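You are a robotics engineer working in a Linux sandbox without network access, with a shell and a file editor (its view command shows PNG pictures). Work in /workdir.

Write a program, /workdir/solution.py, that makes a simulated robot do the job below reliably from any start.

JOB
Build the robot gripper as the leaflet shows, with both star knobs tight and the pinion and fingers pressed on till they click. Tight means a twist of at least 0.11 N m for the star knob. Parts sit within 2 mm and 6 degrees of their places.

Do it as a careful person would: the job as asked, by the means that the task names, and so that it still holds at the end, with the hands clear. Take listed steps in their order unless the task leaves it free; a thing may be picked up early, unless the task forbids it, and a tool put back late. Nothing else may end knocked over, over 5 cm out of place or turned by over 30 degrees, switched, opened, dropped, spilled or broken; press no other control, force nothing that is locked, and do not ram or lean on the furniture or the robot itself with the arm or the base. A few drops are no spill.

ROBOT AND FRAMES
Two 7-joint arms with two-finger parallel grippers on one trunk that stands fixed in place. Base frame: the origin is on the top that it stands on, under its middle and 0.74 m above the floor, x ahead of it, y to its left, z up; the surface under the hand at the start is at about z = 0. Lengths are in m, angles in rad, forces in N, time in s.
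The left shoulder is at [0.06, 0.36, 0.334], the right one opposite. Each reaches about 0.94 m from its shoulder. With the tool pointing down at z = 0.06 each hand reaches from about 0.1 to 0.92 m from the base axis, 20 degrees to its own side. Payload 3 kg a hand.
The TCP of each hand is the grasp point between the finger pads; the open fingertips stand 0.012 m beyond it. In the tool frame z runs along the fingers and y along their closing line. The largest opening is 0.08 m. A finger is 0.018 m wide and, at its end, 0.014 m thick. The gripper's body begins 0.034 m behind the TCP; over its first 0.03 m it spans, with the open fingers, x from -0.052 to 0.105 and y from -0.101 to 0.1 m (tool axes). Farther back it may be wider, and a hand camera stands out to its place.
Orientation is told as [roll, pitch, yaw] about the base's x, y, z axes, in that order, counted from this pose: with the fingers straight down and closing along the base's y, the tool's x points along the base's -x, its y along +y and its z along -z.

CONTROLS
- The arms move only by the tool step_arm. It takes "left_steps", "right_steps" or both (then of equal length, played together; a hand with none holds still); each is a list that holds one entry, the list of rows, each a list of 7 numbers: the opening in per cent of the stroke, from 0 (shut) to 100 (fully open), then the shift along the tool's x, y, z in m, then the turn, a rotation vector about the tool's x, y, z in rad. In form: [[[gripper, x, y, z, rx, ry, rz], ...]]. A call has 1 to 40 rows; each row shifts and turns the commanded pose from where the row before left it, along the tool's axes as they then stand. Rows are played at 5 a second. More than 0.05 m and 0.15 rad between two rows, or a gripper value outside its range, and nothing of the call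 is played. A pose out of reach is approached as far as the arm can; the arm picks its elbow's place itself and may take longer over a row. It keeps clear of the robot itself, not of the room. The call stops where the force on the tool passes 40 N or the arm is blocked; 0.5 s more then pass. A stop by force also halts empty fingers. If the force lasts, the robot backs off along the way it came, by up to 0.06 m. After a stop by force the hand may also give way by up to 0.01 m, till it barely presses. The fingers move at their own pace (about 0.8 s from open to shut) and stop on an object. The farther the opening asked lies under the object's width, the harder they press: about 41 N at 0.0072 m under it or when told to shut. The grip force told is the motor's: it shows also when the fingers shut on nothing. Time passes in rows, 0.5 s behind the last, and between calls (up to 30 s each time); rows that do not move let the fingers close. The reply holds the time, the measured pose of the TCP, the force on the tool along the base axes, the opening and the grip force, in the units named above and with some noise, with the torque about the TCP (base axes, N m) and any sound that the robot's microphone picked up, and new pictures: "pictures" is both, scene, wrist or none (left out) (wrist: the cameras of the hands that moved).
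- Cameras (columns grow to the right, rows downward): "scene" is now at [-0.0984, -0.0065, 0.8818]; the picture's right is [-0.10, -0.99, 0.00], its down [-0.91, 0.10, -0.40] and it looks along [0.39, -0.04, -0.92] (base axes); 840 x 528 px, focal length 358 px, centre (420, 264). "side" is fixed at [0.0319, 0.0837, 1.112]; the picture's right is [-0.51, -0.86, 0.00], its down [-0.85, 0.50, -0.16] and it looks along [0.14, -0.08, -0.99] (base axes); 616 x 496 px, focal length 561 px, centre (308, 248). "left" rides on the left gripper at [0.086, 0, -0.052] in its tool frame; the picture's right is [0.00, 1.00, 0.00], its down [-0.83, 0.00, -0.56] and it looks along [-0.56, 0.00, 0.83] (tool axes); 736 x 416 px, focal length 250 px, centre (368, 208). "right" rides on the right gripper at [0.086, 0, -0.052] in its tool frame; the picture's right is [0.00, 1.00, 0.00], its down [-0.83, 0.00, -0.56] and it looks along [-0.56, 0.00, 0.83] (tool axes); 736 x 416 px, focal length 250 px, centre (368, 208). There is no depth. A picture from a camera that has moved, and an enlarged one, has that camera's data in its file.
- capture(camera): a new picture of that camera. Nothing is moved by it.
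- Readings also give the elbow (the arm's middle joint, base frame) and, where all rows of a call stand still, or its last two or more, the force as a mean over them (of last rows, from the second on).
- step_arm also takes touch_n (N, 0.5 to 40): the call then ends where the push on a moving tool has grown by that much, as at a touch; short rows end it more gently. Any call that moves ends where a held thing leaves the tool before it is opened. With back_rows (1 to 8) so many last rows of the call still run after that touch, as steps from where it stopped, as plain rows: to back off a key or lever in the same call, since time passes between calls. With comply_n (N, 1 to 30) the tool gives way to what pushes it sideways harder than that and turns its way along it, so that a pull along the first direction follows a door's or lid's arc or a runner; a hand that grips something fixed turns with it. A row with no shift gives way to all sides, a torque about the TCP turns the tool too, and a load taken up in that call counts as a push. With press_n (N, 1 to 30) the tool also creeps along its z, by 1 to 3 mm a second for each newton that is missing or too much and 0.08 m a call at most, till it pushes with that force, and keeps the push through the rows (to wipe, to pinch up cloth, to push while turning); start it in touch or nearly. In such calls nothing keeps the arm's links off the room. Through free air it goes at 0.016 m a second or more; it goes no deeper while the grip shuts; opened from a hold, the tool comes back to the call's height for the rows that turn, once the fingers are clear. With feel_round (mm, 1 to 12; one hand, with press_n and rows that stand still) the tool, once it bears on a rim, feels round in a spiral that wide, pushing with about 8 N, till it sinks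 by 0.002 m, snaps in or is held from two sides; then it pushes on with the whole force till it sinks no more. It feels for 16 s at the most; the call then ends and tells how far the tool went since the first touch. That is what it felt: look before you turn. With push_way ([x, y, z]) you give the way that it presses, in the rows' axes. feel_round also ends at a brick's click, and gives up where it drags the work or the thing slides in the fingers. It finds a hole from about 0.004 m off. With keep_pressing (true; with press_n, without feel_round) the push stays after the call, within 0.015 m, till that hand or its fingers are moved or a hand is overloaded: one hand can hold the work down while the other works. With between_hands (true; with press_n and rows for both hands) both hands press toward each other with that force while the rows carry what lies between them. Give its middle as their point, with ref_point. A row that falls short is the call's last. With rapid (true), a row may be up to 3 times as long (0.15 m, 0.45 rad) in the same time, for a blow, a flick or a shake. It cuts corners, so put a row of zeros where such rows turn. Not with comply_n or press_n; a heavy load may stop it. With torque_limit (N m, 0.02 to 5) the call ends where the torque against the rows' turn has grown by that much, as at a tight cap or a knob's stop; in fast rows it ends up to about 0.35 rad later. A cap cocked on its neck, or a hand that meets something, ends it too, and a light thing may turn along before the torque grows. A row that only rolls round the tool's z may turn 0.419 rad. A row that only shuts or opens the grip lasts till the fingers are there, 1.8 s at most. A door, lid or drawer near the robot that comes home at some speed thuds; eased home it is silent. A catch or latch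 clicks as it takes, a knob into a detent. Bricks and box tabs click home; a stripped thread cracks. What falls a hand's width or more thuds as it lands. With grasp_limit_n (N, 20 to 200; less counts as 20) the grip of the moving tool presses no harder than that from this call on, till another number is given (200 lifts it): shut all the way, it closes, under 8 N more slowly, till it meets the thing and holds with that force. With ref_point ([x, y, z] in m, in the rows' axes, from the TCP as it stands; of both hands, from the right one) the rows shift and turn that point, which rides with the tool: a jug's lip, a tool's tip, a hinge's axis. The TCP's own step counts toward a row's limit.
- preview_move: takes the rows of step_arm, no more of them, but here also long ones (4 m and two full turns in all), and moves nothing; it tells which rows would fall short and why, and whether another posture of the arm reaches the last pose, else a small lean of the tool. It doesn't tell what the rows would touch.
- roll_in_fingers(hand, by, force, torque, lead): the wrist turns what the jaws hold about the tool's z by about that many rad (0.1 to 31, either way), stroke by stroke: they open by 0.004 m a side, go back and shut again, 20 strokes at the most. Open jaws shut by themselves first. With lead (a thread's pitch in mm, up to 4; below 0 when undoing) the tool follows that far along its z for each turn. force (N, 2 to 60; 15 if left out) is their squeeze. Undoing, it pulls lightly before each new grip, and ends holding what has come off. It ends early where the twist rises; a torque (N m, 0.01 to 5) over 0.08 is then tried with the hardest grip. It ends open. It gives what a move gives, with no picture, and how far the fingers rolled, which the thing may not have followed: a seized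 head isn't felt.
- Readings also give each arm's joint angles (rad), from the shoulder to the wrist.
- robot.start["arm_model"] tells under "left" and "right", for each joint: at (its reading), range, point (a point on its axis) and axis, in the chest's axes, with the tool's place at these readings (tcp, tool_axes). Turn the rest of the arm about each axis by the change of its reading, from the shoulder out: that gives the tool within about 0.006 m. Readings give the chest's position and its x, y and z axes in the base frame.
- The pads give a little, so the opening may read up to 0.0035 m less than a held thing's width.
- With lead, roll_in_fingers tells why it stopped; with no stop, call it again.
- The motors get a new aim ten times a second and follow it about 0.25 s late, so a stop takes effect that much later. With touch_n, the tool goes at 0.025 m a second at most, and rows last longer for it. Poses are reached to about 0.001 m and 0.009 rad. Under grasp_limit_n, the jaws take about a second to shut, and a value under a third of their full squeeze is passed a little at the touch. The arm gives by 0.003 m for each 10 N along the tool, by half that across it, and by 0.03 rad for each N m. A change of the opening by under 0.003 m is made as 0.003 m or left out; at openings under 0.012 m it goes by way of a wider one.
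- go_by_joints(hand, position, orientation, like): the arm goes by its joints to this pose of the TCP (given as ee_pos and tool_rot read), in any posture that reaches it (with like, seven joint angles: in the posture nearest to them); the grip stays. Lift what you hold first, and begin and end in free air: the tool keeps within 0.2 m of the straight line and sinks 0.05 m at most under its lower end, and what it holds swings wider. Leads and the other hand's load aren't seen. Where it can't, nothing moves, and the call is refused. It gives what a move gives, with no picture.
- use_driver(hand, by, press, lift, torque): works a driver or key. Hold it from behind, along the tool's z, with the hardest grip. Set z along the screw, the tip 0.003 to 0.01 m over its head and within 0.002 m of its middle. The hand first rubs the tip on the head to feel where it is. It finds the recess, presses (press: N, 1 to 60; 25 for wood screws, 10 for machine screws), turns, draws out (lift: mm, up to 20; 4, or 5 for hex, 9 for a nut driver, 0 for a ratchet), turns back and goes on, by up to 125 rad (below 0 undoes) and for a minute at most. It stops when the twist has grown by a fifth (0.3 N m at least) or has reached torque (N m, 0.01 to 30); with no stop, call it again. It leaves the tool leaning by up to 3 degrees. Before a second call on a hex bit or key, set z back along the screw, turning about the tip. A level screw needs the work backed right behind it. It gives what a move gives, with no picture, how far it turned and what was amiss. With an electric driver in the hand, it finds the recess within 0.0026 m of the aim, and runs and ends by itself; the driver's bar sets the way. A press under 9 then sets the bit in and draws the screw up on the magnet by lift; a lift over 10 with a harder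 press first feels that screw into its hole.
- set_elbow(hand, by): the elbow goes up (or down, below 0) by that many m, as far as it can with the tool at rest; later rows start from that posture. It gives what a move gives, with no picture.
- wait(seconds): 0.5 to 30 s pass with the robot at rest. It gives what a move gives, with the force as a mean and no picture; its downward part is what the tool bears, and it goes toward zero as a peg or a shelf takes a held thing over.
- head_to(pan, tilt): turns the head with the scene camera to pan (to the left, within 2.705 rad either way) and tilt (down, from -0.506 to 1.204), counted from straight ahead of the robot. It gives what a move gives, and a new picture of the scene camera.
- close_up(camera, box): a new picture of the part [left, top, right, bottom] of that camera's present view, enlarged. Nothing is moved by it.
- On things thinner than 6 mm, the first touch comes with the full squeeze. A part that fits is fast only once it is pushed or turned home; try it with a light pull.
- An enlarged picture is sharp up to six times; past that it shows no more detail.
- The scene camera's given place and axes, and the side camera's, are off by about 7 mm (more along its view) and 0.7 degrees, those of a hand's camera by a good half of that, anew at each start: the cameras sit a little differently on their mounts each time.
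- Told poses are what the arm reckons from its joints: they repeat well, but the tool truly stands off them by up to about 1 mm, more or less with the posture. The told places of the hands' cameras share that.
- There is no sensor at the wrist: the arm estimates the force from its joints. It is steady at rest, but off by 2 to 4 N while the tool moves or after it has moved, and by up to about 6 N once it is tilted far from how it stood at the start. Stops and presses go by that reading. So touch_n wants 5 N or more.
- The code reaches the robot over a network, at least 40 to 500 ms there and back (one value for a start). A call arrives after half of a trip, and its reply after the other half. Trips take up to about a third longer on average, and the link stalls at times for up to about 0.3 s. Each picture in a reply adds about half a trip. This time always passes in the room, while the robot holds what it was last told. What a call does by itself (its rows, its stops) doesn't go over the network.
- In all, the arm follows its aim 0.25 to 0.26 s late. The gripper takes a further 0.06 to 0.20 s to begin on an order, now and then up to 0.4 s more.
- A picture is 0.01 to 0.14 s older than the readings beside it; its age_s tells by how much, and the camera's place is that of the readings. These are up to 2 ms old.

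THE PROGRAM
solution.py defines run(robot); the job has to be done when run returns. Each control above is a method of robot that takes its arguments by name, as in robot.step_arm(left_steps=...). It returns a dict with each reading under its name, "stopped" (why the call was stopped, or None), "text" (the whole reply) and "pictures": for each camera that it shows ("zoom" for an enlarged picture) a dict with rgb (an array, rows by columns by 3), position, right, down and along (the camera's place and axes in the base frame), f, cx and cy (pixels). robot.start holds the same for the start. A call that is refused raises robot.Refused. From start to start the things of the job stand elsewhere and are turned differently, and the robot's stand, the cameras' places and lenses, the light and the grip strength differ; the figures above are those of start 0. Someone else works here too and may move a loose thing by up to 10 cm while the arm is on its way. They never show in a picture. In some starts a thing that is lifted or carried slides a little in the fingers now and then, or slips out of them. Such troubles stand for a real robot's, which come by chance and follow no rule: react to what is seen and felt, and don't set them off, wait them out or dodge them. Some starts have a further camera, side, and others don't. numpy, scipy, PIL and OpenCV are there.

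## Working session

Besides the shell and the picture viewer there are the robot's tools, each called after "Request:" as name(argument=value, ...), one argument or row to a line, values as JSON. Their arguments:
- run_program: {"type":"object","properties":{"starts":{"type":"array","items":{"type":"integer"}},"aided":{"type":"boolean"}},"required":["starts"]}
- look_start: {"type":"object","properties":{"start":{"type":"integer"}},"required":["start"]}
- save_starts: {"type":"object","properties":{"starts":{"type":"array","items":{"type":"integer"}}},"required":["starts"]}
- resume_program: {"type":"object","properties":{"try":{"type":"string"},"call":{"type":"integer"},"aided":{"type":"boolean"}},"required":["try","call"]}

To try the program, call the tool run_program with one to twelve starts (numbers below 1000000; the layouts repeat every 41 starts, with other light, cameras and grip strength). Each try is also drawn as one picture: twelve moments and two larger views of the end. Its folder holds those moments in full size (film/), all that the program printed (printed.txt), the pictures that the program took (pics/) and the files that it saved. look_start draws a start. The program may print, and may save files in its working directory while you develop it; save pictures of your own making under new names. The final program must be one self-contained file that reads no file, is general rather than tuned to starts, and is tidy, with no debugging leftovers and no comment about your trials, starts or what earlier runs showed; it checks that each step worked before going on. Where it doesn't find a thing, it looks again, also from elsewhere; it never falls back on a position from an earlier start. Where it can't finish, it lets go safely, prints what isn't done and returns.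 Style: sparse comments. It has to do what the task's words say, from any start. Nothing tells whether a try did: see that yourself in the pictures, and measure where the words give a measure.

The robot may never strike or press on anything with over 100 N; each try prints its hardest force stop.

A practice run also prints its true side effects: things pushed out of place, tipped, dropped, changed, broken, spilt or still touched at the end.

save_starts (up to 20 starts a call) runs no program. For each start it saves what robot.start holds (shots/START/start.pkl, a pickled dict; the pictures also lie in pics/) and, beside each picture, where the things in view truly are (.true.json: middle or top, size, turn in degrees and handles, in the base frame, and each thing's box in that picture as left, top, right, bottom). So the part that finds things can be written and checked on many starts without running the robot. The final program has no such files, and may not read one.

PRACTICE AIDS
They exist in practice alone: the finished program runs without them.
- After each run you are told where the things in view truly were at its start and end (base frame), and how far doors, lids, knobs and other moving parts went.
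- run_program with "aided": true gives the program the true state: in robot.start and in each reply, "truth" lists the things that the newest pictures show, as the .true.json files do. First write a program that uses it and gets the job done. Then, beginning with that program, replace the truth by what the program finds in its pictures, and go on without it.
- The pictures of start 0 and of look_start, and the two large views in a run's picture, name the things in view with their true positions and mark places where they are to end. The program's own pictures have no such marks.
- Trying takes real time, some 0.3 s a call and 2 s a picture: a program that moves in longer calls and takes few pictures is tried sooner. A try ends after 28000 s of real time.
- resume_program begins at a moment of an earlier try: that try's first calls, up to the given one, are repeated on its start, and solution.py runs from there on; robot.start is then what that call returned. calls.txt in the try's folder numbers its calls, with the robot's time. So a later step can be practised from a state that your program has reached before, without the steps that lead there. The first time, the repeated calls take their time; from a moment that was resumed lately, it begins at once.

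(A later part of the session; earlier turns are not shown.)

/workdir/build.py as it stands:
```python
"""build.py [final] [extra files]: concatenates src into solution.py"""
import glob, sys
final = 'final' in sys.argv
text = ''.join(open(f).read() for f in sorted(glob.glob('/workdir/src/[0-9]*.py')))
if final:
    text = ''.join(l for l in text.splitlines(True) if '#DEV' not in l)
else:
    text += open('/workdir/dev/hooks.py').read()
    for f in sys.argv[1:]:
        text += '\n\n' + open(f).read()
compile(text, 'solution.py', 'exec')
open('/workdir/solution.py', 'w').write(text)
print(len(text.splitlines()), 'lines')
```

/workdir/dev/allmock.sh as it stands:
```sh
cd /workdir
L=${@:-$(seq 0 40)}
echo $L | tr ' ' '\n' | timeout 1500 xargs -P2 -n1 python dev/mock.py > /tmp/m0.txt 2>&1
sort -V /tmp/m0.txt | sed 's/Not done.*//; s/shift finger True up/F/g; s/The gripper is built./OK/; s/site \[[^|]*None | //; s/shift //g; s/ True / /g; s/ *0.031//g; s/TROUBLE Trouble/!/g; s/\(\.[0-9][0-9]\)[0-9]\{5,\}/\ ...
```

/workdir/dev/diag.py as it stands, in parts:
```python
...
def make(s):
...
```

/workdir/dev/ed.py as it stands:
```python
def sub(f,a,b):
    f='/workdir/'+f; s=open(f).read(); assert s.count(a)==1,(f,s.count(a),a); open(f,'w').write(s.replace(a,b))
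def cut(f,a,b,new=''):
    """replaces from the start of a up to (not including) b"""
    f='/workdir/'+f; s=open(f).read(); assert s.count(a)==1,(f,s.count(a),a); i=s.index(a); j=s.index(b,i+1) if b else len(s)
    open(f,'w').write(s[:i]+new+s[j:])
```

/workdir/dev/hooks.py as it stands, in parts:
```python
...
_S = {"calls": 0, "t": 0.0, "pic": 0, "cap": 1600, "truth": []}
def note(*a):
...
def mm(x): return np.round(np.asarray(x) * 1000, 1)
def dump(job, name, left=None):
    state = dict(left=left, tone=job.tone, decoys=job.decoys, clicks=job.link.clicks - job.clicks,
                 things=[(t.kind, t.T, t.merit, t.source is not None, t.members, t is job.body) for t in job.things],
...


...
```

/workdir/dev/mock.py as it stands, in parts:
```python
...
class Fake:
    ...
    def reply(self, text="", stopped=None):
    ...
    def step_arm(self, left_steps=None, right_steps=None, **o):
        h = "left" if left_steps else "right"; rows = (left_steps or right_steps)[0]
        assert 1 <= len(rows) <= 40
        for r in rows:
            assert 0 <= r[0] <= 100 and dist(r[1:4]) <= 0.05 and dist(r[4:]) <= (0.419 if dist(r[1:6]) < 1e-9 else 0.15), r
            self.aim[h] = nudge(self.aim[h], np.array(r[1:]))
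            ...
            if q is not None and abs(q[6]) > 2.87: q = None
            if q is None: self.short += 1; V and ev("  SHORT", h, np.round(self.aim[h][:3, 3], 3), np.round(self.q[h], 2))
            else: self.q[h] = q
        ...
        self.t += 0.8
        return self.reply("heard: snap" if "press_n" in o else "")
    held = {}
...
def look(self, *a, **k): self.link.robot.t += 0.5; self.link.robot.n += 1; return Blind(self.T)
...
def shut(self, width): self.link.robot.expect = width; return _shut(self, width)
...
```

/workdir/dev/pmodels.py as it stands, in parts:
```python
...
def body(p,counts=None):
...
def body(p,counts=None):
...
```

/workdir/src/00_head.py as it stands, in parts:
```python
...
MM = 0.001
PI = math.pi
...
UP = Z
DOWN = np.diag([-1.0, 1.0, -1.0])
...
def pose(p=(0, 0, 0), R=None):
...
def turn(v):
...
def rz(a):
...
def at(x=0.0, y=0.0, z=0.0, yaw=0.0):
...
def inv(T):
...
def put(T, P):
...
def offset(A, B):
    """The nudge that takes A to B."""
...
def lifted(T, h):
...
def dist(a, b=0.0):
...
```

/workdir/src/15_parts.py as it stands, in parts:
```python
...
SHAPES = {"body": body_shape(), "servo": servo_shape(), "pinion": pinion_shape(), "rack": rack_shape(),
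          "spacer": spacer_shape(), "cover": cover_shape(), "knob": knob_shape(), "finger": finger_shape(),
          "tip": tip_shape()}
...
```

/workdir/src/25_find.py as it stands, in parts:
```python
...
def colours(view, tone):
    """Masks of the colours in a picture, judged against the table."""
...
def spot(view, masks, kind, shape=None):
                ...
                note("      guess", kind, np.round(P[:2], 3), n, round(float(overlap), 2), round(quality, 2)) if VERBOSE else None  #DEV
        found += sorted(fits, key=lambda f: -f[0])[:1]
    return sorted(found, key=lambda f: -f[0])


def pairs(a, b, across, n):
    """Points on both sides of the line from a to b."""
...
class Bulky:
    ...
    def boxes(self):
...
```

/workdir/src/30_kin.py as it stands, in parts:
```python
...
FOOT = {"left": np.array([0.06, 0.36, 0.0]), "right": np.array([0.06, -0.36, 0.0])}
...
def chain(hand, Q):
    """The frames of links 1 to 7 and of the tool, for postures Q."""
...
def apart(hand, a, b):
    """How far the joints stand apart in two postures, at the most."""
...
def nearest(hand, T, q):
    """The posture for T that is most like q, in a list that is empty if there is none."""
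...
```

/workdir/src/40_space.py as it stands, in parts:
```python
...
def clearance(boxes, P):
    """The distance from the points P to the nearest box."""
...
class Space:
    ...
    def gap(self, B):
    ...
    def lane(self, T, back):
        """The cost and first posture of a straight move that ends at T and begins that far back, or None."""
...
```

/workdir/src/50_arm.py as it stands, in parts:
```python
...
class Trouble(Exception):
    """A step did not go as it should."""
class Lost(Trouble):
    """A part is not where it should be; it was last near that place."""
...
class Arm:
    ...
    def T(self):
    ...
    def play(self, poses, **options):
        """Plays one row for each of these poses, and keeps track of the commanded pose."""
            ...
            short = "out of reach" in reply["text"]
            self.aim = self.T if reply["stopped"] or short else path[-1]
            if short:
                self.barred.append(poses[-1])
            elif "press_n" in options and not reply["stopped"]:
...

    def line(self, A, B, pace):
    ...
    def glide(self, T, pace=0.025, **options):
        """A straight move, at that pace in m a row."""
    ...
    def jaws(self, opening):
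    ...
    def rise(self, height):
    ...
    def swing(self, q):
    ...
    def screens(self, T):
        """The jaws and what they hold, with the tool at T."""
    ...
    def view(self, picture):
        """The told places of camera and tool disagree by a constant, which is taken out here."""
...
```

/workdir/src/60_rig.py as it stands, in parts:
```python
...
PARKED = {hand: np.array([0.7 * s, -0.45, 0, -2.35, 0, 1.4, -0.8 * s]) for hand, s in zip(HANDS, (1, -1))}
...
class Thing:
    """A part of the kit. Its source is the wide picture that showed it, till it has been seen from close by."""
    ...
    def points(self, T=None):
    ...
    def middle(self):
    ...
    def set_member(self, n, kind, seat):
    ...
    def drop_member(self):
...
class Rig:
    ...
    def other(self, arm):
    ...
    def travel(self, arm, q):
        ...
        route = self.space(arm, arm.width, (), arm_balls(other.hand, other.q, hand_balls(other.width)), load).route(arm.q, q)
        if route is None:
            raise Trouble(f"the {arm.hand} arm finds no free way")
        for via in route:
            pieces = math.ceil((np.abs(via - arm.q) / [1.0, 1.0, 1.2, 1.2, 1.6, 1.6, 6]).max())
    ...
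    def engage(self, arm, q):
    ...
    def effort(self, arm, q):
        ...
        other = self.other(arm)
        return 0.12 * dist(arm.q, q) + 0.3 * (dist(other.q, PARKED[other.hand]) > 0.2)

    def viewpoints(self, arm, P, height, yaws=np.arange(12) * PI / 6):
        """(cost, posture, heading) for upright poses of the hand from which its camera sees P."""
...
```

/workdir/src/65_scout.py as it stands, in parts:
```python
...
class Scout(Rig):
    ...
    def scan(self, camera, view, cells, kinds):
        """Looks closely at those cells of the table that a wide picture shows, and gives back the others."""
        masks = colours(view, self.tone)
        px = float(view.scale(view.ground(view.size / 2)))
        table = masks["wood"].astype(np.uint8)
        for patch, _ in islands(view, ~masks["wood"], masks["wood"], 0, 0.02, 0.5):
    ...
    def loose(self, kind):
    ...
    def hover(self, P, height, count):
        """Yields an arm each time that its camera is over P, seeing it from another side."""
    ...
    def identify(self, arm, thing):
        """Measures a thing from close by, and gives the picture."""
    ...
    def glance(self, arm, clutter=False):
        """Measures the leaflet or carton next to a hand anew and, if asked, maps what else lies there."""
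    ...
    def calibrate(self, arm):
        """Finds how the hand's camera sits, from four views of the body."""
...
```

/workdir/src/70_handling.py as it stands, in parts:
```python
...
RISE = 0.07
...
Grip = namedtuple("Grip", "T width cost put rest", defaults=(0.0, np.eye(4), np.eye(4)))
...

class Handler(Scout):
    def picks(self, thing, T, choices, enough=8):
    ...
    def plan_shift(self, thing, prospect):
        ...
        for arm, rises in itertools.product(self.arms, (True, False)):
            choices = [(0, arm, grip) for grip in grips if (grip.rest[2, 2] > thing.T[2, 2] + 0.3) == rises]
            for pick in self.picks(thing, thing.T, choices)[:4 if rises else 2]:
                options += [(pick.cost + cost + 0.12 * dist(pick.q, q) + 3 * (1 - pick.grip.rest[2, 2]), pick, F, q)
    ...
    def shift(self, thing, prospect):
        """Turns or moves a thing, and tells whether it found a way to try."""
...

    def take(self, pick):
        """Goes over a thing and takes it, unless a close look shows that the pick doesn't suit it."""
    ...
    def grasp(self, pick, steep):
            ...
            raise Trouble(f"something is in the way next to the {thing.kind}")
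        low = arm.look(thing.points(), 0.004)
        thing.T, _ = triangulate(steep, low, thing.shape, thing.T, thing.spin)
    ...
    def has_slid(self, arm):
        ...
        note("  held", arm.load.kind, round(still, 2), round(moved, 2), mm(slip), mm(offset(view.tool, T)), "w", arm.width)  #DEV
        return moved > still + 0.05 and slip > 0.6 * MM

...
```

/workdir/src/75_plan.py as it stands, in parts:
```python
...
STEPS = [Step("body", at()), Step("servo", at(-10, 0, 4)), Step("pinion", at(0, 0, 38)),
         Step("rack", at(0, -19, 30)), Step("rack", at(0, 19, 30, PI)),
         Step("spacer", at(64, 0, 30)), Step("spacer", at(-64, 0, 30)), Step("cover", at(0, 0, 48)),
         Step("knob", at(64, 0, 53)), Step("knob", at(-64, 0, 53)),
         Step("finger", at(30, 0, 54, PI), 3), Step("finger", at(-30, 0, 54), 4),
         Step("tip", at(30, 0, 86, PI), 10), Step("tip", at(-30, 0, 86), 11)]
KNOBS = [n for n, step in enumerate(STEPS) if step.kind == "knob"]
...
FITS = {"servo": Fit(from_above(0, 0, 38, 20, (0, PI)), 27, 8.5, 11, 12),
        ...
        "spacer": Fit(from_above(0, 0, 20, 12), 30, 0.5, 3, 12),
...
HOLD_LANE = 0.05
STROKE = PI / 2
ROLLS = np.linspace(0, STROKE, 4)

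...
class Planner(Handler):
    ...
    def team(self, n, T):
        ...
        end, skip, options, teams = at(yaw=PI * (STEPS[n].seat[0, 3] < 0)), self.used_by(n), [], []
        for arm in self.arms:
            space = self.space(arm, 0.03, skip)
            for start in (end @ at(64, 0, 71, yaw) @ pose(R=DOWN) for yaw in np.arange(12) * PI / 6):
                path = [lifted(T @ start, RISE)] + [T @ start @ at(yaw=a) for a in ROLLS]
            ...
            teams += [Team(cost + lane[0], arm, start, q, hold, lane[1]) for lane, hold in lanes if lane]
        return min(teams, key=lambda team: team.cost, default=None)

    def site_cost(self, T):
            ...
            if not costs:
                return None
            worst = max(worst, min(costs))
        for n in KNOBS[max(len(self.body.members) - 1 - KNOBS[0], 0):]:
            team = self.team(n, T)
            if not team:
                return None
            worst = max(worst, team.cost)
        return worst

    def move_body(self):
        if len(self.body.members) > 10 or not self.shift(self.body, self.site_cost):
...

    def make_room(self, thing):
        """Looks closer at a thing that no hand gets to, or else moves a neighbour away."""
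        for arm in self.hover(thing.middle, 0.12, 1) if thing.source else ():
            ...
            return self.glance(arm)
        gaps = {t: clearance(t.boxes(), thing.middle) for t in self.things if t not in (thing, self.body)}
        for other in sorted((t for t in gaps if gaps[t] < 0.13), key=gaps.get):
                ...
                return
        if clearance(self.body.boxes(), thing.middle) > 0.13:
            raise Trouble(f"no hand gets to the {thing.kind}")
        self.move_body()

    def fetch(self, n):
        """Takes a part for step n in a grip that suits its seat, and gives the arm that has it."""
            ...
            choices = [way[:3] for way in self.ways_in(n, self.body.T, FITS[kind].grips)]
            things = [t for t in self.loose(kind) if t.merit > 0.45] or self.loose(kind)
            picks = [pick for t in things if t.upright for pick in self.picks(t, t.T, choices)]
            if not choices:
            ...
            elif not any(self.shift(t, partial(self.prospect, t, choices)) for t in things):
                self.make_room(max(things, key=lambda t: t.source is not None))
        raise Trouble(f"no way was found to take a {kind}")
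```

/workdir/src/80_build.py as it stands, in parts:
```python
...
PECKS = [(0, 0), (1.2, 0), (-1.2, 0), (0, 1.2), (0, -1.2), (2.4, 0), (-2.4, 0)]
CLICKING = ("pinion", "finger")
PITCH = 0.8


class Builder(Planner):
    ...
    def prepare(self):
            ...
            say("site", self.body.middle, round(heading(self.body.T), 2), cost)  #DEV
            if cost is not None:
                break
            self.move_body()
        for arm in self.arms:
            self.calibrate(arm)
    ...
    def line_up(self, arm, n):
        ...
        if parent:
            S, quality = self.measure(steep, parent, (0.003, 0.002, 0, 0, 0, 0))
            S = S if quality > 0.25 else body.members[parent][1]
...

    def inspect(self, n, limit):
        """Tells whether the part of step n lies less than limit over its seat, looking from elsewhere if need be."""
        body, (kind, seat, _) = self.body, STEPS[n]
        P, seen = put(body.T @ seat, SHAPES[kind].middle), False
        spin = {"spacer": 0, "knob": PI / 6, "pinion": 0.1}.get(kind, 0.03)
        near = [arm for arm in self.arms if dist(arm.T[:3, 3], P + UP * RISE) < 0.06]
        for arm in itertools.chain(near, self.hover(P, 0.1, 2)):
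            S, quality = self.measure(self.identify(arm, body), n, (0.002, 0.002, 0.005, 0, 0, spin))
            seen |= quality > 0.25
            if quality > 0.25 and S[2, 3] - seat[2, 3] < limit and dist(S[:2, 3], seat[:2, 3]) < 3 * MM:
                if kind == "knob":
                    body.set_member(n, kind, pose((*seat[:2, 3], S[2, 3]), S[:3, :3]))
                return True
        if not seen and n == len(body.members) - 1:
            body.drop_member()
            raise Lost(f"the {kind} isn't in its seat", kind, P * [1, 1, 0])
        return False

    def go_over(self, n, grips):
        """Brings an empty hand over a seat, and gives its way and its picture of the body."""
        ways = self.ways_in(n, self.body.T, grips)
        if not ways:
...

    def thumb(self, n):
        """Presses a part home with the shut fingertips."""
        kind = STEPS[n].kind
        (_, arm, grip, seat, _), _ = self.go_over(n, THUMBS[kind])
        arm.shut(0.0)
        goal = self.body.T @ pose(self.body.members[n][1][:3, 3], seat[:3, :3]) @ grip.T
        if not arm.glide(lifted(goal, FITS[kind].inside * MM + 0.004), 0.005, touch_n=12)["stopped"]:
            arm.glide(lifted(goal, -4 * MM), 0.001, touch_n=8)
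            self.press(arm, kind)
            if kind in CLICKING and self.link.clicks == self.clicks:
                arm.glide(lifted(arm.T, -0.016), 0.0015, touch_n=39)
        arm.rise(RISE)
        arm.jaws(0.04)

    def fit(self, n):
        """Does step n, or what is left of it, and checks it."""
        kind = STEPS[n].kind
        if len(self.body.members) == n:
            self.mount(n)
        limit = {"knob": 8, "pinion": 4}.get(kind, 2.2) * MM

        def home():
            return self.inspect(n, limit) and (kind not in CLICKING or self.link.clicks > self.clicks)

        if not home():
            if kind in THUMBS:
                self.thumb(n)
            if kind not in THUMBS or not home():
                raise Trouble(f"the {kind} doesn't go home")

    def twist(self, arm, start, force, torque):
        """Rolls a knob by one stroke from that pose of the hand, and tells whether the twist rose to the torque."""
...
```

```bash
cd /workdir && python - <<'E'
import sys; sys.path.insert(0,'dev')
from ed import *
sub('src/25_find.py','''        found += sorted(fits, key=lambda f: -f[0])[:1]
    return sorted(found, key=lambda f: -f[0])
''','''        found += sorted(fits, key=lambda f: -f[0])[:1]
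    found.sort(key=lambda f: -f[0])
    middles = [put(T, shape.middle) for _, T in found]
    return [f for k, f in enumerate(found) if all(dist(middles[k], P) > 0.008 for P in middles[:k])]
''')
# travel bars what it can't get to
sub('src/60_rig.py','''        if route is None:
            raise''','''        if route is None:
            arm.barred.append(chain(arm.hand, q)[7])
            raise''')
# the body screens things
sub('src/65_scout.py','''        masks = colours(view, self.tone)
        fits = []
''','''        masks, fits = colours(view, self.tone), []
        if thing is not self.body and self.body in self.things:
            view.screens.append((self.body.shape, self.body.T))
''')
sub('src/70_handling.py','return moved > still + 0.05 and slip > 0.6 * MM','return moved > still + (0.05 if slip > 0.6 * MM else 0.2)')
# approach / drag
sub('src/70_handling.py','''class Handler(Scout):''','''def rubs(thing):
    """Grips by which the shut fingertips bear on top of a thing, if it has a broad top."""
    B, half = thing.boxes()[0]
    top, found = B[:3, 3] + UP * (np.abs(B[2, :3]) @ half), []
    if top[2] > put(thing.T, thing.shape.corners)[:, 2].max() - 3 * MM:
        for yaw, tilt in itertools.product(np.arange(16) * PI / 8, np.radians((0, 20, -20, 30, -30, 40, -40, 50, -50))):
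            G = pose(top, rz(yaw) @ turn(Y * tilt) @ DOWN)
            found.append(Grip(inv(thing.T) @ G @ at(9.3 * np.sign(G[2, 0]), 0, -12.3), 0.0, abs(tilt)))
    return found


class Handler(Scout):''')
cut('src/70_handling.py','    def take(self, pick):','        low = arm.look(thing.points(), 0.004)','''    def approach(self, pick):
        """Goes over a thing, and gives the pick as it is from close by, with the picture; None if it doesn't suit."""
        arm, thing = pick.arm, pick.thing
        self.calibrate(arm)
        arm.jaws(pick.grip.width + 12 * MM)
        self.engage(arm, pick.q)
        steep = self.identify(arm, thing)
        self.glance(arm)
        for again in self.picks(thing, thing.T, [(0, arm, pick.grip)], 16) if thing.T[2, :3] @ pick.T[2, :3] > 0.98 else ():
            way = offset(arm.T, pose(again.back) @ again.T @ again.grip.T)
            if dist(way[:3]) < 0.04 and dist(way[3:]) < 0.6 and apart(arm.hand, again.q, arm.q) < 0.2:
                thing.T = again.T
                return again, steep
        return None

    @staticmethod
    def descend(pick, goal):
        arm, top = pick.arm, pose(0.85 * pick.back) @ goal
        arm.play(arm.line(arm.aim, top, 0.02) + arm.line(top, goal, 0.005), touch_n=12)
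        if dist(arm.T[:3, 3], goal[:3, 3]) > 3 * MM:
            arm.barred.append(pick.T @ pick.grip.T)
            raise Trouble(f"something is in the way next to the {pick.thing.kind}")

    def take(self, pick):
        close = self.approach(pick)
        if close:
            self.grasp(*close)
        return bool(close)

    def plan_drag(self, thing, prospect):
        """The best (pick, way) to draw a thing over the table to a pose whose prospect is not None."""
        picks = self.picks(thing, thing.T, [(0, arm, grip) for grip in rubs(thing) for arm in self.arms])[:4]
        for length in (0.008, 0.014, 0.022, 0.035, 0.05, 0.07) if picks else ():
            ways = [rz(a) @ X * length for a in np.arange(12) * PI / 6]
            costs = [(prospect(pose(way) @ thing.T), way * (1 + 0.004 / length)) for way in ways]
            for _, way in sorted((c for c in costs if c[0] is not None), key=lambda c: c[0]):
                for pick in picks:
                    if self.space(pick.arm, 0.0, [thing]).lane(pick.T @ pick.grip.T, way):
                        return pick, way
        return None

    def drag(self, thing, prospect):
        """Draws a thing out of a corner with the fingertips, and tells whether it found a way to try."""
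        plan = self.plan_drag(thing, prospect)
        close = plan and self.approach(plan[0])
        if close:
            pick, way, arm = close[0], plan[1], plan[0].arm
            arm.shut(0.0)
            self.descend(pick, lifted(pick.T @ pick.grip.T, 5 * MM))
            arm.glide(lifted(arm.aim, -9 * MM), 0.001, touch_n=6)
            arm.play([lifted(arm.aim, -1.5 * MM)] + arm.line(arm.aim, pose(way - UP * 1.5 * MM) @ arm.aim, 0.003))
            thing.T = pose(way) @ thing.T
            arm.rise(RISE)
            arm.jaws(0.04)
            self.identify(arm, thing)
        return bool(plan)

    def grasp(self, pick, steep):
        arm, thing, grip = pick.arm, pick.thing, pick.grip
        self.descend(pick, thing.T @ grip.T)
''')
sub('src/75_plan.py','''    def make_room(self, thing):
        """Looks closer at a thing that no hand gets to, or else moves a neighbour away."""''','''    def make_room(self, thing, prospect):
        """Looks closer at a thing that no hand gets to, draws it out of its corner, or moves a neighbour away."""''')
sub('src/75_plan.py','''        gaps = {t: clearance''','''        probe_ball = np.array([[*thing.middle[:2], 0.05, 0.0]])
        cornered = min(self.space(arm, 0.0, self.things).gap(probe_ball) for arm in self.arms) < 0.11
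        if cornered and self.drag(thing, prospect):
            return None
        gaps = {t: clearance''')
sub('src/75_plan.py','''                return
        if clearance(self.body.boxes(), thing.middle) > 0.13:
            raise Trouble(f"no hand gets to the {thing.kind}")
        self.move_body()
''','''                return None
        if clearance(self.body.boxes(), thing.middle) > 0.13:
            raise Trouble(f"no hand gets to the {thing.kind}")
        return self.move_body()
''')
sub('src/75_plan.py','''                self.make_room(max(things, key=lambda t: t.source is not None))
''','''                thing = max(things, key=lambda t: t.source is not None)
                self.make_room(thing, partial(self.prospect, thing, choices))
''')
sub('src/75_plan.py','''            things = [t for t in self.loose(kind) if t.merit > 0.45] or self.loose(kind)
''','''            things = self.loose(kind)
            things = [t for t in things if t.T[2, 3] > 0.025] or [t for t in things if t.merit > 0.45] or things
''')
# team rules
sub('src/75_plan.py','''        for arm in self.arms:
            space = self.space(arm, 0.03, skip)
            for start in''','''        for arm in (arm for arm in self.arms if (T @ end)[1, 0] * np.sign(FOOT[arm.hand][1]) > 0.2):
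            space = self.space(arm, 0.03, skip)
            for start in''')
sub('src/75_plan.py','''        return min(teams, key=lambda team: team.cost, default=None)
''','''        return min((team for team in teams if team.cost < AWKWARD), key=lambda team: team.cost, default=None)
''')
sub('src/75_plan.py','''            team = self.team(n, T)
            if not team:
                return None
            worst = max(worst, team.cost)
''','''            team = self.team(n, T)
            if not team and len(self.body.members) > KNOBS[0]:
                return None
            worst = max(worst, team.cost if team else 2 * AWKWARD)
''')
sub('src/75_plan.py','''STROKE = PI / 2
''','''AWKWARD = 2.8
STROKE = PI / 2
''')
sub('src/80_build.py','''            if cost is not None:
                break
            self.move_body()
''','''            if cost is None:
                self.move_body()
            elif cost < AWKWARD or not self.shift(self.body, self.good_site):
                break
''')
sub('src/75_plan.py','''    def move_body(self):''','''    def good_site(self, T):
        cost = self.site_cost(T)
        return cost if cost is not None and cost < AWKWARD else None

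    def move_body(self):''')
# inspect / fit
cut('src/80_build.py','    def inspect(self, n, limit):','    def go_over(','''    def inspect(self, n, limit):
        """Tells whether the part of step n lies less than limit over its seat, looking from elsewhere if need be."""
        body, (kind, seat, _) = self.body, STEPS[n]
        P, seen = put(body.T @ seat, SHAPES[kind].middle), None
        spin = {"spacer": 0, "knob": PI / 6, "pinion": 0.1}.get(kind, 0.03)
        along, aside = (0.006, 0.002) if kind == "rack" else (0.002, max(limit, 0.003))
        near = [arm for arm in self.arms if dist(arm.T[:3, 3], P + UP * RISE) < 0.06]
        for arm in itertools.chain(near, self.hover(P, 0.1, 2)):
            S, quality = self.measure(self.identify(arm, body), n, (along, 0.002, 0.005, 0, 0, spin))
            seen = S if quality > 0.25 else seen
            if quality > 0.25 and S[2, 3] - seat[2, 3] < limit and dist(S[:2, 3], seat[:2, 3]) < aside:
                if kind == "knob":
                    body.set_member(n, kind, pose((*seat[:2, 3], S[2, 3]), S[:3, :3]))
                return True
        if n == len(body.members) - 1 and (seen is None or kind in LOOSE):
            body.drop_member()
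            self.things += [] if seen is None else [Thing(kind, body.T @ seen)]
            raise Lost(f"the {kind} isn't in its seat", kind, P * [1, 1, 0] if seen is None else None)
        return False

''')
sub('src/80_build.py','''CLICKING = ("pinion", "finger")
''','''CLICKING = ("pinion", "finger")
LOOSE = ("rack", "spacer", "cover")
''')
cut('src/80_build.py','    def thumb(self, n):','    def twist(','''    def thumb(self, n):
        """Presses a part home with the shut fingertips, and tells whether they went all the way down."""
        kind, height = STEPS[n].kind, 1.0
        (_, arm, grip, seat, _), _ = self.go_over(n, THUMBS[kind])
        arm.shut(0.0)
        goal = self.body.T @ pose(self.body.members[n][1][:3, 3], seat[:3, :3]) @ grip.T
        if not arm.glide(lifted(goal, FITS[kind].inside * MM + 0.004), 0.005, touch_n=12)["stopped"]:
            arm.glide(lifted(goal, -4 * MM), 0.001, touch_n=8)
            self.press(arm, kind)
            if kind in CLICKING and self.link.clicks == self.clicks:
                arm.glide(lifted(arm.T, -0.016), 0.0015, touch_n=39)
            height = arm.T[2, 3] - goal[2, 3]
            note("  thumb", kind, mm(height))  #DEV
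        arm.rise(RISE)
        arm.jaws(0.04)
        return self.link.clicks > self.clicks if kind in CLICKING else height < 1.5 * MM

    def fit(self, n):
        """Does step n, or what is left of it, and checks it."""
        kind = STEPS[n].kind
        if len(self.body.members) == n:
            self.mount(n)
        if kind in CLICKING:
            home = self.inspect(n, 8 * MM) and self.link.clicks > self.clicks
        else:
            home = self.inspect(n, (8 if kind == "knob" else 2.2) * MM)
        if not home and not (kind in THUMBS and self.thumb(n) and self.inspect(n, 8 * MM)):
            raise Trouble(f"the {kind} doesn't go home")

''')
sub('src/80_build.py','self.measure(steep, parent, (0.003, 0.002, 0, 0, 0, 0))','self.measure(steep, parent, (0.004, 0.002, 0, 0, 0, 0))')
E
python build.py && timeout 560 bash dev/allmock.sh 2 30 6 24 40 12 21 3
```

```text
2344 lines
L2 calls 428 t 778 short 0 cpu 30 | body [0.28 0. ] 9s | site [0.28 0.] -1.57 1.11 | pinion False [ 0.15 -0.27] 0s | cover [ 0.46 -0.14] 3s | F [ 0.3 -0.21] 5s | F [ 0.4 -0.17] 4s | OK
L3 calls 375 t 674 short 33 cpu 85 | site [0.308 0.126] -1.1 5.6 | body [0.34 0.12] 6s | site [0.34 0.12] -1.57 1.30 | servo [0.38 0.32] 1s | knob [0.2 0. ] 2s | F [0.21 0.02] 5s | finger [ 0.22 -0.08] 3s | F [ 0.25 -0.06] 3s | !('the left arm finds no free way') | STOP
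L6 calls 438 t 798 short 0 cpu 35 | site [ 0.349 -0.149] 1.94 5.6 | body [ 0.3 -0.12] 4s | site [ 0.3 -0.12] 2.09 2.70 | cover False [ 0.38 -0.32] 0s | finger [0.3 0.12] 6s | finger [0.47 0.17] 5s | F [0.3 0.11] 5s | F [0.3 0.11] 4s | OK
L12 calls 402 t 722 short 0 cpu 38 | site [ 0.246 -0.062] -2.86 5.6 | body [ 0.34 -0.08] 13s | site [ 0.34 -0.08] 1.57 1.06 | finger [ 0.34 -0.28] 4s | finger [0.31 0.15] 6s | F [ 0.32 -0.27] 3s | F [0.35 0.22] 4s | OK
L21 calls 419 t 772 short 3 cpu 59 | body [ 0.2 -0.12] 5s | site [ 0.2 -0.12] 2.09 5.6 | body False [ 0.2 -0.12] 24s | body [0.3 0.12] 8s | !("the hands didn't get to the knob together") | F [ 0.21 -0.06] 3s | F [ 0.3 -0.07] 4s | tip [ 0.3 -0.18] 2s | tip [ 0.32 -0.04] 2s | OK
L24 calls 406 t 725 short 2 cpu 37 | body [0.2 0.12] 6s | site [0.2 0.12] -2.09 5.6 | body [0.42 0.2 ] 12s | site [0.42 0.2] -1.57 0.84 | cover False [ 0.43 -0.12] 0s | F [0.29 0.04] 6s | F [ 0.24 -0.11] 5s | OK
L30 calls 433 t 781 short 0 cpu 29 | site [ 0.335 -0.086] -1.57 1.30 | knob False [ 0.14 -0.26] 0s | tip [0.36 0.12] 2s | knob False [ 0.14 -0.26] 1s | finger [0.17 0.07] 4s | finger [ 0.31 -0.37] 4s | F [0.2 0.09] 4s | F [0.26 0.17] 4s | OK
L40 calls 394 t 712 short 0 cpu 23 | site [ 0.192 -0.142] -0.21 5.6 | body [0.38 0.1 ] 5s | site [0.38 0.1] 1.57 0.73 | F [ 0.24 -0.09] 6s | F [ 0.25 -0.06] 4s | OK
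```

```bash
cd /workdir && timeout 500 python dev/mock.py -v 3 > /tmp/m3.txt 2>&1; grep -nE "SHORT|TROUBLE|##|shift" /tmp/m3.txt | cut -c1-170 | tail -60
```

```text
25:## fitting a spacer
28:## fitting a spacer
31:## fitting a cover
34:## fitting a knob
37:## tightening a knob
43:## fitting a knob
44:      shift knob 160 166 5 [np.float64(3.3), np.float64(3.2), np.float64(3.3), np.float64(3.2), np.float64(3.3)]
47:shift knob True  [0.2 0. ] 2s
50:## tightening a knob
55:## fitting a finger
56:      shift finger 320 347 3 [np.float64(3.1), np.float64(3.2), np.float64(3.4), np.float64(3.4), np.float64(3.5)]
59:shift finger True up [0.21 0.02] 5s
63:## fitting a finger
64:      shift finger 320 198 5 [np.float64(7.5), np.float64(8.1), np.float64(9.0), np.float64(8.6), np.float64(7.1)]
67:shift finger True  [ 0.22 -0.08] 3s
68:      shift finger 324 353 4 [np.float64(2.6), np.float64(3.0), np.float64(2.5), np.float64(3.2), np.float64(3.0)]
71:shift finger True up [ 0.25 -0.06] 3s
75:  SHORT left [0.34 0.15 0.11] [ 0.56  0.08 -1.12 -2.87  0.29  2.89 -0.06]
76:  SHORT left [0.34  0.15  0.133] [ 0.56  0.08 -1.12 -2.87  0.29  2.89 -0.06]
77:  SHORT left [0.34  0.15  0.157] [ 0.56  0.08 -1.12 -2.87  0.29  2.89 -0.06]
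78:TROUBLE Trouble('the left arm finds no free way') 
79:  SHORT left [0.34 0.15 0.18] [ 0.56  0.08 -1.12 -2.87  0.29  2.89 -0.06]
80:  SHORT left [0.34  0.15  0.203] [ 0.56  0.08 -1.12 -2.87  0.29  2.89 -0.06]
81:  SHORT left [0.34  0.15  0.227] [ 0.56  0.08 -1.12 -2.87  0.29  2.89 -0.06]
82:TROUBLE Trouble('the left arm finds no free way') 
83:  SHORT left [0.34 0.15 0.25] [ 0.56  0.08 -1.12 -2.87  0.29  2.89 -0.06]
84:  SHORT left [0.34  0.15  0.273] [ 0.56  0.08 -1.12 -2.87  0.29  2.89 -0.06]
85:  SHORT left [0.34  0.15  0.296] [ 0.56  0.08 -1.12 -2.87  0.29  2.89 -0.06]
86:TROUBLE Trouble('the left arm finds no free way') 
87:  SHORT left [0.34 0.15 0.32] [ 0.56  0.08 -1.12 -2.87  0.29  2.89 -0.06]
88:  SHORT left [0.34  0.15  0.343] [ 0.56  0.08 -1.12 -2.87  0.29  2.89 -0.06]
89:  SHORT left [0.34  0.15  0.366] [ 0.56  0.08 -1.12 -2.87  0.29  2.89 -0.06]
90:TROUBLE Trouble('the left arm finds no free way') 
91:  SHORT left [0.34 0.15 0.39] [ 0.56  0.08 -1.12 -2.87  0.29  2.89 -0.06]
92:  SHORT left [0.34  0.15  0.413] [ 0.56  0.08 -1.12 -2.87  0.29  2.89 -0.06]
93:  SHORT left [0.34  0.15  0.436] [ 0.56  0.08 -1.12 -2.87  0.29  2.89 -0.06]
94:TROUBLE Trouble('the left arm finds no free way') 
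95:  SHORT left [0.34 0.15 0.46] [ 0.56  0.08 -1.12 -2.87  0.29  2.89 -0.06]
96:  SHORT left [0.34  0.15  0.483] [ 0.56  0.08 -1.12 -2.87  0.29  2.89 -0.06]
97:  SHORT left [0.34  0.15  0.506] [ 0.56  0.08 -1.12 -2.87  0.29  2.89 -0.06]
98:TROUBLE Trouble('the left arm finds no free way') 
99:  SHORT left [0.34 0.15 0.53] [ 0.56  0.08 -1.12 -2.87  0.29  2.89 -0.06]
100:  SHORT left [0.34  0.15  0.553] [ 0.56  0.08 -1.12 -2.87  0.29  2.89 -0.06]
101:  SHORT left [0.34  0.15  0.576] [ 0.56  0.08 -1.12 -2.87  0.29  2.89 -0.06]
102:TROUBLE Trouble('the left arm finds no free way') 
103:  SHORT left [0.34 0.15 0.6 ] [ 0.56  0.08 -1.12 -2.87  0.29  2.89 -0.06]
104:  SHORT left [0.34  0.15  0.623] [ 0.56  0.08 -1.12 -2.87  0.29  2.89 -0.06]
105:  SHORT left [0.34  0.15  0.646] [ 0.56  0.08 -1.12 -2.87  0.29  2.89 -0.06]
106:TROUBLE Trouble('the left arm finds no free way') 
108:  SHORT left [0.34 0.15 0.67] [ 0.56  0.08 -1.12 -2.87  0.29  2.89 -0.06]
109:  SHORT left [0.34  0.15  0.693] [ 0.56  0.08 -1.12 -2.87  0.29  2.89 -0.06]
110:  SHORT left [0.34  0.15  0.716] [ 0.56  0.08 -1.12 -2.87  0.29  2.89 -0.06]
111:TROUBLE Trouble('the left arm finds no free way') 
112:  SHORT left [0.34 0.15 0.74] [ 0.56  0.08 -1.12 -2.87  0.29  2.89 -0.06]
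113:  SHORT left [0.34  0.15  0.763] [ 0.56  0.08 -1.12 -2.87  0.29  2.89 -0.06]
114:  SHORT left [0.34  0.15  0.786] [ 0.56  0.08 -1.12 -2.87  0.29  2.89 -0.06]
115:  SHORT left [0.34 0.15 0.81] [ 0.56  0.08 -1.12 -2.87  0.29  2.89 -0.06]
116:  SHORT left [0.34  0.15  0.833] [ 0.56  0.08 -1.12 -2.87  0.29  2.89 -0.06]
117:  SHORT left [0.34  0.15  0.856] [ 0.56  0.08 -1.12 -2.87  0.29  2.89 -0.06]
118:TROUBLE Trouble('the left arm finds no free way') 
```

```bash
cd /workdir && grep -h "out of reach" runs/0[23]*/log.txt | cut -c1-330 | head -12; grep -c "REFUSED" runs/030*/log.txt; grep -h "REFUSED" runs/0[23]*/log.txt | cut -c1-250 | head
```

```text
[134 t187]       > step_arm {'touch_n': 12} right hand out of reach, approached as far as the arm can: row 16 (row 16: the arm would meet the robot's body; short by 0.004 m and 0.0 rad)
[71 t138]       > step_arm {} right hand out of reach, approached as far as the arm can: row 3 (row 3: the arm would meet the robot's body; short by 0.004 m and 0.035 rad)
[109 t208]       > step_arm {} left hand out of reach, approached as far as the arm can: row 24 (row 24: the arm would meet the robot's body; short by 0.017 m and 0.035 rad)
[121 t233]       > step_arm {'touch_n': 12} right hand out of reach, approached as far as the arm can: row 10 (row 10: the arm would meet the robot's body; short by 0.004 m and 0.0 rad)
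[125 t238]       > step_arm {'touch_n': 12} right hand out of reach, approached as far as the arm can: row 10 (row 10: the arm would meet the robot's body; short by 0.004 m and 0.0 rad)
[129 t244]       > step_arm {'touch_n': 12} right hand out of reach, approached as far as the arm can: row 10 (row 10: the arm would meet the robot's body; short by 0.003 m and 0.0 rad)
[133 t250]       > step_arm {'touch_n': 12} right hand out of reach, approached as far as the arm can: row 10 (row 10: the arm would meet the robot's body; short by 0.003 m and 0.0 rad)
[137 t255]       > step_arm {'touch_n': 12} right hand out of reach, approached as far as the arm can: row 10 (row 10: the arm would meet the robot's body; short by 0.003 m and 0.0 rad)
[141 t261]       > step_arm {'touch_n': 12} right hand out of reach, approached as far as the arm can: row 10 (row 10: the arm would meet the robot's body; short by 0.003 m and 0.0 rad)
[145 t267]       > step_arm {'touch_n': 12} right hand out of reach, approached as far as the arm can: row 11 (row 11: the arm would meet the robot's body; short by 0.005 m and 0.0 rad)
[310 t498]       > step_arm {'touch_n': 12} right hand out of reach, approached as far as the arm can: row 5 (row 5: the arm would meet the robot's body; short by 0.005 m and 0.0 rad)
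[345 t559]       > step_arm {'touch_n': 12} right hand out of reach, approached as far as the arm can: row 5 (row 5: the arm would meet the robot's body; short by 0.005 m and 0.0 rad)
runs/030_start42/log.txt:3
runs/030_start44/log.txt:0
runs/030_start45/log.txt:0
runs/030_start49/log.txt:2
runs/030_start51/log.txt:1
runs/030_start52/log.txt:1
runs/030_start53/log.txt:2
runs/030_start54/log.txt:0
[99 t181] REFUSED go_by_joints it found no way there; nothing moved
[70 t136] REFUSED go_by_joints it found no way there; nothing moved
[108 t203] REFUSED go_by_joints it found no way there; nothing moved
[580 t1179] REFUSED go_by_joints it found no way there; nothing moved
[111 t184] REFUSED go_by_joints it found no way there; nothing moved
[191 t269] REFUSED go_by_joints it found no way there; nothing moved
[636 t915] REFUSED go_by_joints it found no way there; nothing moved
[412 t716] REFUSED go_by_joints it found no way there; nothing moved
[445 t790] REFUSED go_by_joints it found no way there; nothing moved
[602 t954] REFUSED go_by_joints it found no way there; nothing moved
```

```bash
cd /workdir && python - <<'E'
import sys; sys.path.insert(0,'dev')
from ed import *
sub('src/50_arm.py','''        self.aim = self.T
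        self.glide(lifted(self.aim, height))
''','''        self.aim, goal = self.T, lifted(self.T, height)
        if "out of reach" in self.glide(goal)["text"]:
            for q in nearest(self.hand, goal, self.q):
                self.swing(q)
''')
sub('dev/mock.py','''        return self.reply("heard: snap" if "press_n" in o else "")''','''        if short: self.aim[h] = chain(h, self.q[h])[7]
        return self.reply(("heard: snap" if "press_n" in o else "") + ("\\nout of reach" if short else ""))''')
sub('dev/mock.py','''        assert 1 <= len(rows) <= 40
''','''        assert 1 <= len(rows) <= 40
        short = False
''')
sub('dev/mock.py','if q is None: self.short += 1;','if q is None: short = True; self.short += 1;')
E
python build.py && timeout 560 bash dev/allmock.sh 3 7
```

```text
2346 lines
L3 calls 420 t 751 short 3 cpu 33 | site [0.308 0.126] -1.1 5.6 | body [0.34 0.12] 5s | site [0.34 0.12] -1.57 1.30 | servo [0.38 0.32] 2s | knob [0.2 0. ] 2s | F [0.21 0.02] 5s | finger [ 0.22 -0.08] 3s | F [ 0.25 -0.06] 3s | tip [ 0.26 -0.08] 2s | OK
L7 calls 25 t 48 short 0 cpu 43 | !("the left hand can't get over the body") | STOP
```

```bash
cd /workdir/dev && cat > t46.py <<'E'
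from diag import *
for s in range(41):
    job=make(s); b=job.body
    r={a.hand[0]+str(int(h*100)):[int(round(math.degrees(y))) for c,q,y in job.viewpoints(a,b.middle,h)] for a in job.arms for h in (0.11,0.15)}
    near=min(job.arms,key=lambda a:dist(FOOT[a.hand],b.middle))
    if len(r[near.hand[0]+'11'])<9: print(s,np.round(b.middle,3),near.hand,r)
E
timeout 500 python t46.py
```

```text
7 [ 0.242 -0.289  0.029] right {'l11': [0, 60], 'l15': [], 'r11': [0, 30, 60, 90, 150, 300, 330], 'r15': []}
13 [0.12  0.172 0.029] left {'l11': [0, 60, 240, 270, 300, 330], 'l15': [], 'r11': [240, 270, 300, 330], 'r15': []}
22 [ 0.143 -0.067  0.029] right {'l11': [0, 30, 60, 90, 120, 150, 180, 210, 240, 270, 300, 330], 'l15': [0, 30, 60, 90, 120, 150, 180, 210, 240, 270, 300, 330], 'r11': [0, 30, 60, 90, 120, 150, 240, 330], 'r15': [0, 30, 60, 90, 120, 150, 180, 210, 300, 330]}
33 [0.09  0.113 0.029] left {'l11': [0, 30, 60, 90, 120, 180, 210, 330], 'l15': [], 'r11': [0, 30, 60, 90, 120, 180, 210, 240, 270, 330], 'r15': [30, 60, 90, 120, 180, 210, 240, 270, 300, 330]}
38 [ 0.101 -0.168  0.029] right {'l11': [30, 60, 90, 120, 150], 'l15': [], 'r11': [0, 30, 60, 90, 120, 150, 210], 'r15': []}
```

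```bash
cd /workdir && python - <<'E'
import sys; sys.path.insert(0,'dev')
from ed import *
sub('src/60_rig.py','return 0.12 * dist(arm.q, q) + 0.3 * (dist(other.q, PARKED[other.hand]) > 0.2)','return 0.12 * dist(arm.q, q) + 0.3 * (dist(other.q, PARKED[other.hand]) > 0.2)')
sub('src/70_handling.py','''            choices = [(0, arm, grip) for grip in grips if (grip.rest[2, 2] > thing.T[2, 2] + 0.3) == rises]
''','''            choices = [(5 * (not arm.calibrated), arm, grip) for grip in grips
                       if (grip.rest[2, 2] > thing.T[2, 2] + 0.3) == rises]
''')
E
python build.py && timeout 560 bash dev/allmock.sh 7 13
```

```text
2347 lines
L7 calls 411 t 753 short 2 cpu 42 | body [0.32 0.08] 8s | site [0.32 0.08] 0.52 2.12 | finger [ 0.41 -0.11] 8s | F [ 0.2 -0.07] 5s | F [ 0.3 -0.11] 5s | OK
L13 calls 438 t 795 short 0 cpu 28 | body [0.38 0.16] 5s | site [0.38 0.16] -1.57 0.71 | rack [0.32 0.38] 2s | knob [ 0.3 -0.06] 2s | F [ 0.23 -0.16] 4s | F [ 0.19 -0.04] 4s | tip [ 0.36 -0.04] 2s | OK
```

```bash
cd /workdir && python - <<'E'
import sys; sys.path.insert(0,'dev')
from ed import *
sub('dev/hooks.py','state = dict(left=left, tone','state = dict(truth=_S["truth"], left=left, tone')
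E
python build.py
```

```text
2347 lines
```

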